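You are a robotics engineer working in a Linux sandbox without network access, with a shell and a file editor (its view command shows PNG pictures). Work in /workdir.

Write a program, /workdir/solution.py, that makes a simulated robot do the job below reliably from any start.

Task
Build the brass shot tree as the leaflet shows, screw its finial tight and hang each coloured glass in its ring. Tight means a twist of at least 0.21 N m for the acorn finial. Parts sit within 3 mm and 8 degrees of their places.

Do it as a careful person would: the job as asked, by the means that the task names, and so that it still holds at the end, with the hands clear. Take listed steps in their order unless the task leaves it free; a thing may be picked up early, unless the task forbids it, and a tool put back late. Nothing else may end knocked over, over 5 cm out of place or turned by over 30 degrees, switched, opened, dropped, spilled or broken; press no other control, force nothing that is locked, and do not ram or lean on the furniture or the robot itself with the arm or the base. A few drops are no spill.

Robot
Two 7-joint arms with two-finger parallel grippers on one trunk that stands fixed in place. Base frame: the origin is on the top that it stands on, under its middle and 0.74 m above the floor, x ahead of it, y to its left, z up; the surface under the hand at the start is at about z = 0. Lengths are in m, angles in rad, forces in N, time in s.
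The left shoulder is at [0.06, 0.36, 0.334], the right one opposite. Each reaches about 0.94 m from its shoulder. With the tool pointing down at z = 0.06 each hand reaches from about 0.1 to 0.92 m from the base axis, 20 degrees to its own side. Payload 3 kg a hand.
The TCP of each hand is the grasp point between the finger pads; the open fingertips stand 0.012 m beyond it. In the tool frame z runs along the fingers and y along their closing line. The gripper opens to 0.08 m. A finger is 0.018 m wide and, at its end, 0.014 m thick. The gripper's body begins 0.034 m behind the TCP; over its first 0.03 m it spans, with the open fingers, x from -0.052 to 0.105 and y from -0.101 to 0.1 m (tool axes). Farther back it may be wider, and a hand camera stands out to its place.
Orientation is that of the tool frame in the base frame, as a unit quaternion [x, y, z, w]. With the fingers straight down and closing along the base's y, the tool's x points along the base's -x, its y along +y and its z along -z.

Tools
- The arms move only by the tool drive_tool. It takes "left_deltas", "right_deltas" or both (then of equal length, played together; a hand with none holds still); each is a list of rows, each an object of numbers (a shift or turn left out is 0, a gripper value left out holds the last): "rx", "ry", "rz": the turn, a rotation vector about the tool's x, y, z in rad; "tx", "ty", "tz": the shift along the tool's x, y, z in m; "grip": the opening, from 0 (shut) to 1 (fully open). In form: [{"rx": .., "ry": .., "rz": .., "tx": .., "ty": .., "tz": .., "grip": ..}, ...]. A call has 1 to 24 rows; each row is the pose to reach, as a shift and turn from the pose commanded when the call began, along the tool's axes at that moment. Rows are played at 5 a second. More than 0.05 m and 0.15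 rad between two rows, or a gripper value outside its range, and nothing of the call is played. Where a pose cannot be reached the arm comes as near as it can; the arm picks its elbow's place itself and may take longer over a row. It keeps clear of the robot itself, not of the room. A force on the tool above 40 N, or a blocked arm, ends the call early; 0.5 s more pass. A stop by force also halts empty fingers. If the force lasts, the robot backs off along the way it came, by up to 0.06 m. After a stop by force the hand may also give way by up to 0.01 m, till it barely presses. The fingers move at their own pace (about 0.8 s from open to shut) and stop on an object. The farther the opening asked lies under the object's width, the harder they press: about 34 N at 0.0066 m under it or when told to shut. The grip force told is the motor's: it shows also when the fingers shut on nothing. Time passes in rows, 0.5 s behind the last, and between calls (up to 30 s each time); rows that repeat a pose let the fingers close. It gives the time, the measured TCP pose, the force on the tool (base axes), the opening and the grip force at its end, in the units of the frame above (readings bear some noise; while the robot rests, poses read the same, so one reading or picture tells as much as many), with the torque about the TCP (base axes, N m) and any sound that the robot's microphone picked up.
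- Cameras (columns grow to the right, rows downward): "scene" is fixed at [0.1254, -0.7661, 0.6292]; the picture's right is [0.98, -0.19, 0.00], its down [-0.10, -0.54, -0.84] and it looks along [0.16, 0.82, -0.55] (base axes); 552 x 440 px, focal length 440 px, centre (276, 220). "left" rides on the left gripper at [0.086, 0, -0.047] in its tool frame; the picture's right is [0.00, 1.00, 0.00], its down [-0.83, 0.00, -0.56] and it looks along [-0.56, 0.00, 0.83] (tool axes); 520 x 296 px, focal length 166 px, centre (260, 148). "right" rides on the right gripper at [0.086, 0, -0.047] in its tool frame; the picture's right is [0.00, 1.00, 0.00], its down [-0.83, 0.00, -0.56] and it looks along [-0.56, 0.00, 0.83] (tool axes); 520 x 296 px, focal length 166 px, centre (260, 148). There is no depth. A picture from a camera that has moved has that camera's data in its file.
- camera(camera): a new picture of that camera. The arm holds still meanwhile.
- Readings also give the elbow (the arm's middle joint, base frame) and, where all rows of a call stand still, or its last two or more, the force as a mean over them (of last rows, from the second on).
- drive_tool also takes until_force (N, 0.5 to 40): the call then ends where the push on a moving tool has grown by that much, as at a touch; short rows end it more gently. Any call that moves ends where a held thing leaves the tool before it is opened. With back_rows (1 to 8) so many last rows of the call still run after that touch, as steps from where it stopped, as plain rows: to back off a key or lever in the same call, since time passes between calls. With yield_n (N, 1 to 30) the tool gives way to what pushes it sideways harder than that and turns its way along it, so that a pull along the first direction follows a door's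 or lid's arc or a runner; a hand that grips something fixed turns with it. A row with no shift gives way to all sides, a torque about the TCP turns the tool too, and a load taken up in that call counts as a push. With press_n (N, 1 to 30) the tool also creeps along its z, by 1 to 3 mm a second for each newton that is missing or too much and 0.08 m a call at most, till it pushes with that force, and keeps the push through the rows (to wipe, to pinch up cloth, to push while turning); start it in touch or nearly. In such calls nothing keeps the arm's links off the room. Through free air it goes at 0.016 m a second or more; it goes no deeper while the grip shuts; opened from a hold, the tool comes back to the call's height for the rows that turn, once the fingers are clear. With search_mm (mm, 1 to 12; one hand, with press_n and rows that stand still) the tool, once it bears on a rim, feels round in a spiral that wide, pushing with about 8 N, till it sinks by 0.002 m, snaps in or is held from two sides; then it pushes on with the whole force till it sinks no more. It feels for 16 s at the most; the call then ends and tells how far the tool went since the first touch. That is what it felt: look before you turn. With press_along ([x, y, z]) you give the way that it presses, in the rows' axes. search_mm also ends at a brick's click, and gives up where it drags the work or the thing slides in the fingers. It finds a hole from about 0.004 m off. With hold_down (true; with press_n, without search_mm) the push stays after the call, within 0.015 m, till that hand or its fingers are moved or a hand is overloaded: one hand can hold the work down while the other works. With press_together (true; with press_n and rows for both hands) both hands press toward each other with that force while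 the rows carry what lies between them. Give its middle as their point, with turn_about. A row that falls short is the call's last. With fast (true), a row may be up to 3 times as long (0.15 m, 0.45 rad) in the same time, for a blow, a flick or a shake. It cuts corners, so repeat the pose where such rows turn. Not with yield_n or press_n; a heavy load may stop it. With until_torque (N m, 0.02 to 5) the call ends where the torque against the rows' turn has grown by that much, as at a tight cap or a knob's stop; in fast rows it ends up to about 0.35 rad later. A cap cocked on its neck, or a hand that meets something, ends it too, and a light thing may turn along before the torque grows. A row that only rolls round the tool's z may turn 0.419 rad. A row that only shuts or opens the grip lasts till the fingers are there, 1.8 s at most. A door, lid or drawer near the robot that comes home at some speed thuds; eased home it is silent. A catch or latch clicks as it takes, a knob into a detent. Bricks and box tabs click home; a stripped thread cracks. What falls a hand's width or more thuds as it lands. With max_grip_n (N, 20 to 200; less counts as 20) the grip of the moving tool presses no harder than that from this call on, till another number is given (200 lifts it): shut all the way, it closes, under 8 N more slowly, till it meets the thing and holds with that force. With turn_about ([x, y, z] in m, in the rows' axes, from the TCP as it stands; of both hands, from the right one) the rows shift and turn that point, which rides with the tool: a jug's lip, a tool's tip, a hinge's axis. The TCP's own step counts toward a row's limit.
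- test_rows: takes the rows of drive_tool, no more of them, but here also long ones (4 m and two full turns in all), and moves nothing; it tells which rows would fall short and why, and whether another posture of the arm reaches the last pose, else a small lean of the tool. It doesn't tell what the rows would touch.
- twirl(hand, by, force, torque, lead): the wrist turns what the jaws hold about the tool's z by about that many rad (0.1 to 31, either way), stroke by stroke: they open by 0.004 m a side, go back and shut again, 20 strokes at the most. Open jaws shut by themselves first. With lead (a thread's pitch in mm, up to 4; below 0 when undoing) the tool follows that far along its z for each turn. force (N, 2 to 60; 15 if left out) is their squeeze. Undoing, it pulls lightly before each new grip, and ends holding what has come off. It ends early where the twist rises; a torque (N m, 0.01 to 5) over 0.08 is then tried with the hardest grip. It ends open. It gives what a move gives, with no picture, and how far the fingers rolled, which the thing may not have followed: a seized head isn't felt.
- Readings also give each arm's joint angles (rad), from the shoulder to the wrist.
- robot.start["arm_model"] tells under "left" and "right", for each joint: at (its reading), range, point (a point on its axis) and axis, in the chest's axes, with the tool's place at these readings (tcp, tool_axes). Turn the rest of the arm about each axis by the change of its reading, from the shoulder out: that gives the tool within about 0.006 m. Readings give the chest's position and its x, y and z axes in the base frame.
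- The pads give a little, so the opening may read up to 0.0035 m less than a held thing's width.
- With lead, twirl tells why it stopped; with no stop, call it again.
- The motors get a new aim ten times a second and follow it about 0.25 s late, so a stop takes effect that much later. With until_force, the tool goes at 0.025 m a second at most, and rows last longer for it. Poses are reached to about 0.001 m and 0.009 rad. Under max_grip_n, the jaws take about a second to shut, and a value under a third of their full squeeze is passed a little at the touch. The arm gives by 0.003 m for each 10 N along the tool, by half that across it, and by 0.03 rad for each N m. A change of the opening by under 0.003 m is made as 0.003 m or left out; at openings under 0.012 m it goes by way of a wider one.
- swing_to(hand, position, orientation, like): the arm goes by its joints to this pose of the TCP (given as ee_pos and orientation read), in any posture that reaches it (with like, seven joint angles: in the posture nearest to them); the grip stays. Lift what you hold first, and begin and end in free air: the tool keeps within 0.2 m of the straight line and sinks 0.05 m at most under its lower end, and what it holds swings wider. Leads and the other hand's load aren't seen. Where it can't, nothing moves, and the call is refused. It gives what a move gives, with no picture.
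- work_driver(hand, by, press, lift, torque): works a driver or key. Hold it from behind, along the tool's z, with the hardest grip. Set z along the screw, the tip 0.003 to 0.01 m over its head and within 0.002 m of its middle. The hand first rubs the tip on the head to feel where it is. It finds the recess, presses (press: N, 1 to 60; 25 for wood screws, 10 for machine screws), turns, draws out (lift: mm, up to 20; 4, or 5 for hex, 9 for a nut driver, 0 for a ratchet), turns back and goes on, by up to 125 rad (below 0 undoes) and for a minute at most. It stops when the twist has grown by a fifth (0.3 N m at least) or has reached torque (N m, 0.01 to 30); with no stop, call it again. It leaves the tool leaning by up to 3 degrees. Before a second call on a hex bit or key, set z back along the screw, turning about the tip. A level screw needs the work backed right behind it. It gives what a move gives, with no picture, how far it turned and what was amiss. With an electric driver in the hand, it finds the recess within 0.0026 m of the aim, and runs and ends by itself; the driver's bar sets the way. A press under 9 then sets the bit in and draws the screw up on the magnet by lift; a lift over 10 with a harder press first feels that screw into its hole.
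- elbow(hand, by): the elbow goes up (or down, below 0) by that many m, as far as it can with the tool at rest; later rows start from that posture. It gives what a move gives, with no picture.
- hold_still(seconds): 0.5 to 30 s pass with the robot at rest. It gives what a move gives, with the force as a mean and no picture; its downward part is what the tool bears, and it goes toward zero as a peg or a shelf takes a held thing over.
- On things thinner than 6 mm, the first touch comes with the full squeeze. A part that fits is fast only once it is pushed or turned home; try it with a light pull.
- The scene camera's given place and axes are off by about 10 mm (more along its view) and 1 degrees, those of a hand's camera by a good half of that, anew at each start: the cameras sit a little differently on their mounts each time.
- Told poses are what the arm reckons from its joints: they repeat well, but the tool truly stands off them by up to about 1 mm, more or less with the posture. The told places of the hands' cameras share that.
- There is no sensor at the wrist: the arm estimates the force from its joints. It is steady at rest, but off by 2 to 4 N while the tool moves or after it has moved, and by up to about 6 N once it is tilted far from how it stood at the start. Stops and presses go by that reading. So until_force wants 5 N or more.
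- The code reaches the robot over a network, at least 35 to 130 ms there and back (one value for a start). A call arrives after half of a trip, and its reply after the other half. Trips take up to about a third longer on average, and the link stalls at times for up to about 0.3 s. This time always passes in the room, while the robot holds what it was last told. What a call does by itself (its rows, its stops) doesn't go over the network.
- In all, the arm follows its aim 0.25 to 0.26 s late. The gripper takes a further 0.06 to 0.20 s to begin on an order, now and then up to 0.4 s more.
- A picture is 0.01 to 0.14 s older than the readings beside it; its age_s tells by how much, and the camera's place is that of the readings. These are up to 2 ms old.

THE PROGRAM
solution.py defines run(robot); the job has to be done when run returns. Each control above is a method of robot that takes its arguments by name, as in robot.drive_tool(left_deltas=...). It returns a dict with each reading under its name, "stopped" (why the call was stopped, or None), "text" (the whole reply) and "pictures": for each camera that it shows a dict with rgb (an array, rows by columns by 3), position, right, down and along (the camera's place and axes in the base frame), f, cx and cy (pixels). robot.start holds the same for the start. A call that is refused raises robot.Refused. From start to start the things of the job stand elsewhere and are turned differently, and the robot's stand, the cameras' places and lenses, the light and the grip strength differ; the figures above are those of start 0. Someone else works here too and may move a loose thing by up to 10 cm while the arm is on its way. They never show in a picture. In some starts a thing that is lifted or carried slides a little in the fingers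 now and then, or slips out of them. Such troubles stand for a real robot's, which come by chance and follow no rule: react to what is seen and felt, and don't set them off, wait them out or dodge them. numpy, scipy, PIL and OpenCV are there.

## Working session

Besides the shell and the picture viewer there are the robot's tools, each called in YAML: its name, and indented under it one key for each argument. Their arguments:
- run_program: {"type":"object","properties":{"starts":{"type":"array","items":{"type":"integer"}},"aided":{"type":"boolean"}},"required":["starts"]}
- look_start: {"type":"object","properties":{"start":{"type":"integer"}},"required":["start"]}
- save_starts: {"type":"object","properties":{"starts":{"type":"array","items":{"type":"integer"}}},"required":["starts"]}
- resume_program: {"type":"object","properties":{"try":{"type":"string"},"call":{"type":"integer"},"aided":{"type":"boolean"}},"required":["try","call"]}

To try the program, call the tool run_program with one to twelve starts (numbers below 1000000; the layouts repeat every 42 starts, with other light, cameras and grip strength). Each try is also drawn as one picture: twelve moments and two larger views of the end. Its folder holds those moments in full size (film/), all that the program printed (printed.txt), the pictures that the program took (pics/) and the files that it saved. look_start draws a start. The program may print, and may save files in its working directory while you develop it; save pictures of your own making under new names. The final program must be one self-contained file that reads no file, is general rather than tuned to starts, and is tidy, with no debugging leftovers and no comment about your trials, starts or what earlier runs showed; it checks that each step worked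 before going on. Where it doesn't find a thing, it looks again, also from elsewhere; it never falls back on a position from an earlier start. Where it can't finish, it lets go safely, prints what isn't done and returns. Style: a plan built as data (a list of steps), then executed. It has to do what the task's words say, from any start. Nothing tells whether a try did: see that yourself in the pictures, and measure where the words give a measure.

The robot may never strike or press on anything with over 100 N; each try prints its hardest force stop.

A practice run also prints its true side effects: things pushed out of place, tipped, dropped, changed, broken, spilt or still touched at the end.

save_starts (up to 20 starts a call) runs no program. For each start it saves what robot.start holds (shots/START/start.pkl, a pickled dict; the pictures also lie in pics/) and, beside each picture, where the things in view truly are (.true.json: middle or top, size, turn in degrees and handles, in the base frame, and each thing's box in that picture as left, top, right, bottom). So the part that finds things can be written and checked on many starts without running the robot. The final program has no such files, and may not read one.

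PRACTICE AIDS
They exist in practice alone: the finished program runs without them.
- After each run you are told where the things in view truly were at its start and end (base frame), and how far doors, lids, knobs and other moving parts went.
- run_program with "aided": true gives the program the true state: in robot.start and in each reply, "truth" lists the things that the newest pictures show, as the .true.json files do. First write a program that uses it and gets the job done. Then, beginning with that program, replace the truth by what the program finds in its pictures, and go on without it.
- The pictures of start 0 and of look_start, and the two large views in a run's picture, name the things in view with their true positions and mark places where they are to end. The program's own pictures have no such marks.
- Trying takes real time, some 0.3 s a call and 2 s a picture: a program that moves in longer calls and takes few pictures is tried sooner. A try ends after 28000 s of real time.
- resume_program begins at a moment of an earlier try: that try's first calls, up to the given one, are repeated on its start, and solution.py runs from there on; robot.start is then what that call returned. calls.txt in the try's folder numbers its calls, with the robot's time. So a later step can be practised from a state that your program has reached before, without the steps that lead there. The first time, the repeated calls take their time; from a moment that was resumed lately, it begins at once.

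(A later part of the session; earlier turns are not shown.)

run_program:
  starts: [23,16,29]
  aided: true

```text
start 23: the program ran to its end; ended at 2299 s after 1221 calls; force stops 1, the hardest at 40 N; side effects: tr arm0 was dropped, not set down; tr arm2 was dropped, not set down; tr shot20 was dropped, not set down; tr finial was dropped, not set down; tr shot11 was dropped, not set down; tr sleeve1 was dropped, not set down; picture: runs/049_start23/film.png
truly, at the start (base frame, m): tree stand middle [0.463, 0.121, 0.108], turned 11.0 degrees; long tree arm middle [0.38, 0.27, 0.009], turned -4.0 degrees; spacer sleeve middle [0.194, 0.274, 0.023], turned -29.0 degrees; green shooter glass middle [0.132, 0.164, 0.029], turned 78.0 degrees; green shooter glass middle [0.083, 0.072, 0.029], turned -151.0 degrees; medium tree arm middle [0.35, 0.355, 0.009], turned -4.0 degrees; spacer sleeve middle [0.19, 0.179, 0.023], turned 54.0 degrees; orange shooter glass middle [0.255, 0.087, 0.029], turned 7.0 degrees; orange shooter glass middle [0.309, -0.081, 0.029], turned 11.0 degrees; short tree arm middle [0.386, 0.46, 0.009], turned 11.0 degrees; blue shooter glass middle [0.297, 0.186, 0.029], turned -5.0 degrees; blue shooter glass middle [0.405, -0.011, 0.029], turned -5.0 degrees; acorn finial middle [0.334, 0.119, 0.012], turned -103.0 degrees; shot tree leaflet middle [0.669, -0.015, 0.133], turned -89.0 degrees; absinthe glass middle [0.42, 0.695, 0.053], turned -90.0 degrees; pewter saucer middle [0.31, 0.695, 0.007], turned -90.0 degrees
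truly, at the end (base frame, m): tree stand middle [0.463, 0.121, 0.108], turned 11.0 degrees; long tree arm middle [0.463, 0.121, 0.067], turned -101.0 degrees; spacer sleeve middle [0.463, 0.121, 0.099], turned 89.0 degrees; green shooter glass middle [0.487, 0.246, 0.056], turned -44.0 degrees; green shooter glass middle [0.438, -0.003, 0.056], turned 124.0 degrees; medium tree arm middle [0.463, 0.121, 0.131], turned -47.0 degrees; spacer sleeve middle [0.463, 0.121, 0.163], turned -17.0 degrees; orange shooter glass middle [0.396, 0.192, 0.12], turned 176.0 degrees; orange shooter glass middle [0.42, 0.656, 0.032], turned 105.0 degrees; short tree arm middle [0.463, 0.121, 0.195], turned -166.0 degrees; blue shooter glass middle [0.321, 0.298, 0.022], turned -22.0 degrees; blue shooter glass middle [0.42, -0.141, 0.029], turned 15.0 degrees; acorn finial middle [0.463, 0.121, 0.225], turned 143.0 degrees; absinthe glass middle [0.42, 0.695, 0.053], turned -90.0 degrees; slotted spoon middle [0.212, 0.727, 0.016], turned -90.0 degrees; absinthe glass middle [0.42, 0.795, 0.053], turned -90.0 degrees
orange glass was not found
[1001] pick_out orange glass False like 0.01 from (381.8 455.6 250.5) to (381.8 455.6 250.5) tilt 17 ERR (-14.2 263.6 130.5) tilt 17/0
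[1022] pick_out orange glass False like 0.03 from (381.8 455.6 250.5) to (381.8 455.6 250.5) tilt 17 ERR (-14.2 263.6 130.5) tilt 17/0
[1043] pick_out orange glass False like 0.03 from (381.8 455.6 250.5) to (381.8 455.6 250.5) tilt 17 ERR (-14.2 263.6 130.5) tilt 17/0
[1043] hang the orange glass: the orange glass was not found
[1049] pick_out orange glass False like 0.02 from (381.8 455.6 250.5) to (381.8 455.6 250.5) tilt 17 ERR (-14.2 263.6 130.5) tilt 17/0
[1069] pick_out orange glass False like 0.03 from (381.8 455.6 250.5) to (381.8 455.6 250.5) tilt 17 ERR (-14.2 263.6 130.5) tilt 17/0
[1088] pick_out orange glass False like 0.02 from (381.8 455.6 250.5) to (381.8 455.6 250.5) tilt 17 ERR (-14.2 263.6 130.5) tilt 17/0
[1088] hang the orange glass: the orange glass was not found
[1094] pick_out orange glass False like 0.01 from (381.8 455.6 250.5) to (381.8 455.6 250.5) tilt 17 ERR (-14.2 263.6 130.5) tilt 17/0
[1112] pick_out orange glass False like 0.01 from (381.8 455.6 250.5) to (381.8 455.6 250.5) tilt 17 ERR (-14.2 263.6 130.5) tilt 17/0
[1128] pick_out orange glass False like 0.02 from (381.8 455.6 250.5) to (381.8 455.6 250.5) tilt 17 ERR (-14.2 263.6 130.5) tilt 17/0
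[1128] hang the orange glass: the orange glass was not found
[1134] pick_out orange glass False like 0.03 from (381.8 455.6 250.5) to (381.8 455.6 250.5) tilt 17 ERR (-14.2 263.6 130.5) tilt 17/0
[1152] pick_out orange glass False like 0.02 from (381.8 455.6 250.5) to (381.8 455.6 250.5) tilt 17 ERR (-14.2 263.6 130.5) tilt 17/0
[1172] pick_out orange glass False like 0.02 from (381.8 455.6 250.5) to (381.8 455.6 250.5) tilt 17 ERR (-14.2 263.6 130.5) tilt 17/0
[1172] hang the orange glass: the orange glass was not found
[1178] pick_out orange glass False like 0.01 from (381.8 455.6 250.5) to (381.8 455.6 250.5) tilt 17 ERR (-14.2 263.6 130.5) tilt 17/0
[1197] pick_out orange glass False like 0.02 from (381.8 455.6 250.5) to (381.8 455.6 250.5) tilt 17 ERR (-14.2 263.6 130.5) tilt 17/0
[1219] pick_out orange glass False like 0.02 from (381.8 455.6 250.5) to (381.8 455.6 250.5) tilt 17 ERR (-14.2 263.6 130.5) tilt 17/0
[1219] hang the orange glass: the orange glass was not found
[1219] Stopped: could not hang the orange glass. Not done: hang the orange glass, hang the blue glass, hang the blue glass, inspect the parts.

start 16: the program ran to its end; ended at 1387 s after 695 calls; force stops 0; side effects: tr arm1 was dropped, not set down; tr arm0 was dropped, not set down; tr sleeve0 was dropped, not set down; tr shot10 was dropped, not set down; tr finial was dropped, not set down; tr shot00 was dropped, not set down; picture: runs/049_start16/film.png
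truly, at the start (base frame, m): tree stand middle [0.373, 0.065, 0.108], turned 90.0 degrees; long tree arm middle [0.417, 0.207, 0.009], turned -2.0 degrees; spacer sleeve middle [0.359, -0.089, 0.023], turned 9.0 degrees; green shooter glass middle [0.43, -0.146, 0.029], turned -31.0 degrees; green shooter glass middle [0.169, -0.18, 0.029], turned -164.0 degrees; medium tree arm middle [0.382, 0.287, 0.009], turned 1.0 degrees; spacer sleeve middle [0.488, -0.012, 0.023], turned -124.0 degrees; orange shooter glass middle [0.508, 0.081, 0.029], turned 158.0 degrees; orange shooter glass middle [0.299, -0.229, 0.029], turned 15.0 degrees; short tree arm middle [0.365, 0.463, 0.009], turned -55.0 degrees; blue shooter glass middle [0.287, -0.082, 0.029], turned -156.0 degrees; acorn finial middle [0.155, 0.214, 0.012], turned 81.0 degrees; shot tree leaflet middle [0.659, -0.059, 0.133], turned -90.0 degrees; red dasher bottle middle [0.465, -0.325, 0.05], turned -90.0 degrees; mist pump middle [0.36, -0.335, 0.057], turned -90.0 degrees; small rye bottle middle [0.49, -0.415, 0.07], turned -90.0 degrees
truly, at the end (base frame, m): tree stand middle [0.373, 0.065, 0.108], turned 90.0 degrees; long tree arm middle [0.373, 0.065, 0.067], turned 34.0 degrees; spacer sleeve middle [0.373, 0.065, 0.099], turned -20.0 degrees; green shooter glass middle [0.349, -0.288, 0.022], turned 72.0 degrees; green shooter glass middle [0.169, -0.18, 0.029], turned -164.0 degrees; medium tree arm middle [0.373, 0.065, 0.131], turned -89.0 degrees; spacer sleeve middle [0.373, 0.065, 0.163], turned 44.0 degrees; orange shooter glass middle [0.585, 0.353, 0.022], turned 40.0 degrees; orange shooter glass middle [0.298, -0.229, 0.029], turned 14.0 degrees; short tree arm middle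 [0.373, 0.065, 0.195], turned -30.0 degrees; blue shooter glass middle [0.287, -0.082, 0.029], turned -156.0 degrees; blue shooter glass middle [0.095, -0.008, 0.029], turned 70.0 degrees; acorn finial middle [0.373, 0.065, 0.225], turned -28.0 degrees; absinthe glass middle [0.42, 0.745, 0.053], turned -90.0 degrees; copper stirring spoon middle [0.237, -0.677, 0.021], turned -90.0 degrees; absinthe glass middle [0.42, 0.645, 0.053], turned -90.0 degrees
.1) yaw -0.1 tilt 0/0 off 5.1
[445] REACH RING short arm ERR (0.9 0.0 -0.1) yaw 0.5 tilt 0/0 off 5.7
[457] aside finial
[475] set_on the finial: INJECTED drop of the finial
[483] pick_out finial True like 0.72 from (257.6 213.2 294.9) to (356.7 255.8 12.7) tilt 102 ERR (0.7 -0.2 0.7) tilt 102/103
[573] hang the green glass: INJECTED drop of the green glass
[582] pick_out green glass False like 0.06 from (429.5 -147.4 320.3) to (429.5 -147.4 320.3) tilt 7 ERR (80.5 140.6 298.3) tilt 7/79
[601] pick_out green glass False like 0.05 from (429.5 -147.4 320.3) to (429.5 -147.4 320.3) tilt 7 ERR (80.5 140.6 298.3) tilt 7/79
[622] pick_out green glass True like 0.64 from (429.5 -147.4 320.3) to (350.1 -288.2 20.9) tilt 79 ERR (1.1 -0.2 -1.1) tilt 79/79
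[622] aside green glass
[622] hang the green glass: there is no way to take the green glass
[622] aside green glass
[622] SHIFT TREE green glass
[622] hang the green glass: there is no way to take the green glass
[630] pick_out green glass False like 0.66 from (350.1 -288.2 20.9) to (350.1 -288.2 20.9) tilt 79 ERR (1.1 -0.2 -1.1) tilt 79/79
[650] pick_out green glass False like 0.64 from (350.1 -288.2 20.9) to (350.1 -288.2 20.9) tilt 79 ERR (1.1 -0.2 -1.1) tilt 79/79
[671] pick_out green glass True like 0.63 from (350.1 -288.2 20.9) to (349.8 -288.1 20.9) tilt 79 ERR (0.8 -0.1 -1.1) tilt 79/79
[671] aside green glass
[671] SHIFT TREE green glass
[671] hang the green glass: there is no way to take the green glass
[679] pick_out green glass False like 0.55 from (349.8 -288.1 20.9) to (349.8 -288.1 20.9) tilt 79 ERR (0.8 -0.1 -1.1) tilt 79/79
[694] pick_out green glass True like 0.58 from (349.8 -288.1 20.9) to (170.0 -178.3 29.0) tilt 0 ERR (1.0 1.7 0.0) tilt 0/0
[694] aside green glass
[694] aside green glass
[694] aside green glass
[694] hang the green glass: there is no way to take the green glass
[694] aside green glass
[694] aside green glass
[694] aside green glass
[694] hang the green glass: there is no way to take the green glass
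[694] aside green glass
[694] aside green glass
[694] aside green glass
[694] hang the green glass: there is no way to take the green glass
[694] aside green glass
[694] aside green glass
[694] aside green glass
[694] hang the green glass: there is no way to take the green glass
[694] Stopped: could not hang the green glass. Not done: hang the green glass, hang the green glass, hang the orange glass, hang the orange glass, hang the blue glass, hang the blue glass, inspect the parts.

start 29: the program ran to its end; ended at 712 s after 400 calls; force stops 0; side effects: tr sleeve0 was dropped, not set down; tr shot20 was dropped, not set down; tr sleeve1 was dropped, not set down; tr finial was dropped, not set down; tr arm0 was dropped, not set down; picture: runs/049_start29/film.png
truly, at the start (base frame, m): tree stand middle [0.45, 0.148, 0.108], turned -3.0 degrees; long tree arm middle [0.434, 0.267, 0.009], turned 1.0 degrees; spacer sleeve middle [0.237, 0.092, 0.023], turned -172.0 degrees; green shooter glass middle [0.409, -0.096, 0.029], turned -89.0 degrees; green shooter glass middle [0.082, 0.135, 0.029], turned 156.0 degrees; medium tree arm middle [0.409, 0.346, 0.009], turned -6.0 degrees; spacer sleeve middle [0.342, 0.061, 0.023], turned 127.0 degrees; orange shooter glass middle [0.433, 0.006, 0.029], turned -48.0 degrees; orange shooter glass middle [0.373, -0.178, 0.029], turned 110.0 degrees; short tree arm middle [0.373, 0.473, 0.009], turned -30.0 degrees; blue shooter glass middle [0.196, 0.17, 0.029], turned -22.0 degrees; blue shooter glass middle [0.18, -0.207, 0.029], turned -33.0 degrees; acorn finial middle [0.524, 0.002, 0.012], turned -18.0 degrees; shot tree leaflet middle [0.664, -0.046, 0.133], turned -88.0 degrees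; red dasher bottle middle [0.465, -0.275, 0.05], turned -90.0 degrees; mist pump middle [0.36, -0.285, 0.057], turned -90.0 degrees
truly, at the end (base frame, m): tree stand middle [0.45, 0.148, 0.108], turned -3.0 degrees; long tree arm middle [0.45, 0.148, 0.067], turned -66.0 degrees; spacer sleeve middle [0.259, -0.046, 0.01], turned -171.0 degrees; green shooter glass middle [0.409, -0.096, 0.029], turned -89.0 degrees; green shooter glass middle [0.082, 0.135, 0.029], turned 156.0 degrees; medium tree arm middle [0.326, 0.35, 0.009], turned -6.0 degrees; spacer sleeve middle [0.572, 0.36, 0.01], turned -20.0 degrees; orange shooter glass middle [0.433, 0.006, 0.029], turned -48.0 degrees; orange shooter glass middle [0.373, -0.178, 0.029], turned 110.0 degrees; short tree arm middle [0.373, 0.473, 0.009], turned -30.0 degrees; blue shooter glass middle [0.198, -0.04, 0.029], turned -22.0 degrees; blue shooter glass middle [0.18, -0.207, 0.029], turned -33.0 degrees; acorn finial middle [0.283, -0.08, 0.012], turned -47.0 degrees; absinthe glass middle [0.42, 0.695, 0.053], turned -90.0 degrees; copper stirring spoon middle [0.237, -0.627, 0.021], turned -90.0 degrees; spoon holder middle [0.237, -0.62, 0.013], turned -90.0 degrees
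[55] aside finial
[73] thread the long arm: INJECTED drop of the finial
[83] pick_out finial True like 0.61 from (519.2 13.2 238.8) to (528.5 -8.8 12.7) tilt 102 ERR (-0.5 0.2 0.7) tilt 102/103
[83] aside finial
[124] thread the long arm: INJECTED drop of the long arm
[131] pick_out long arm True like 0.85 from (431.6 269.3 252.3) to (430.0 276.5 8.9) tilt 0 ERR (0.0 -0.5 -0.1) yaw 0.2 tilt 0/0
[161] REACH RING long arm ERR (0.8 -1.7 -0.1) yaw 0.4 tilt 0/0 off 5.8
[190] thread the sleeve: INJECTED drop of the sleeve
[201] pick_out sleeve True like 0.76 from (343.3 64.7 315.2) to (283.5 213.9 9.8) tilt 90 ERR (0.5 -0.1 -0.2) tilt 90/90
[201] aside blue glass
[219] thread the sleeve: INJECTED drop of the blue glass
[228] pick_out blue glass True like 0.61 from (197.3 165.9 269.0) to (198.1 -39.4 29.0) tilt 0 ERR (0.1 0.6 0.0) tilt 0/0
[233] thread the sleeve: a neighbour has been moved
[241] pick_out medium arm True like 0.86 from (408.8 346.1 8.9) to (326.5 349.5 8.9) tilt 0 ERR (0.5 -0.5 -0.1) yaw 0.1 tilt 0/0
[264] thread the sleeve: the sleeve sat badly in the fingers
[279] thread the sleeve: INJECTED drop of the sleeve
[286] pick_out sleeve False like 0.04 from (235.6 85.5 330.8) to (235.6 85.5 330.8) tilt 16 ERR (-23.4 131.5 320.8) tilt 16/90
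[305] pick_out sleeve False like 0.04 from (235.6 85.5 330.8) to (235.6 85.5 330.8) tilt 16 ERR (-23.4 131.5 320.8) tilt 16/90
[326] pick_out sleeve True like 0.45 from (235.6 85.5 330.8) to (599.9 -212.1 23.0) tilt 0 ERR (340.9 -166.1 13.0) tilt 0/90
[344] thread the sleeve: the stand is not where it was
[362] thread the sleeve: the stand is not where it was
[379] thread the sleeve: the stand is not where it was
[379] Stopped: could not thread the sleeve. Not done: thread the sleeve, thread the medium arm, true_up the medium arm, thread the sleeve, thread the short arm, true_up the short arm, set_on the finial, tighten the finial, hang the green glass, hang the green glass, hang the orange glass, hang the orange glass, hang the blue glass, hang the blue glass, inspect the parts.
```

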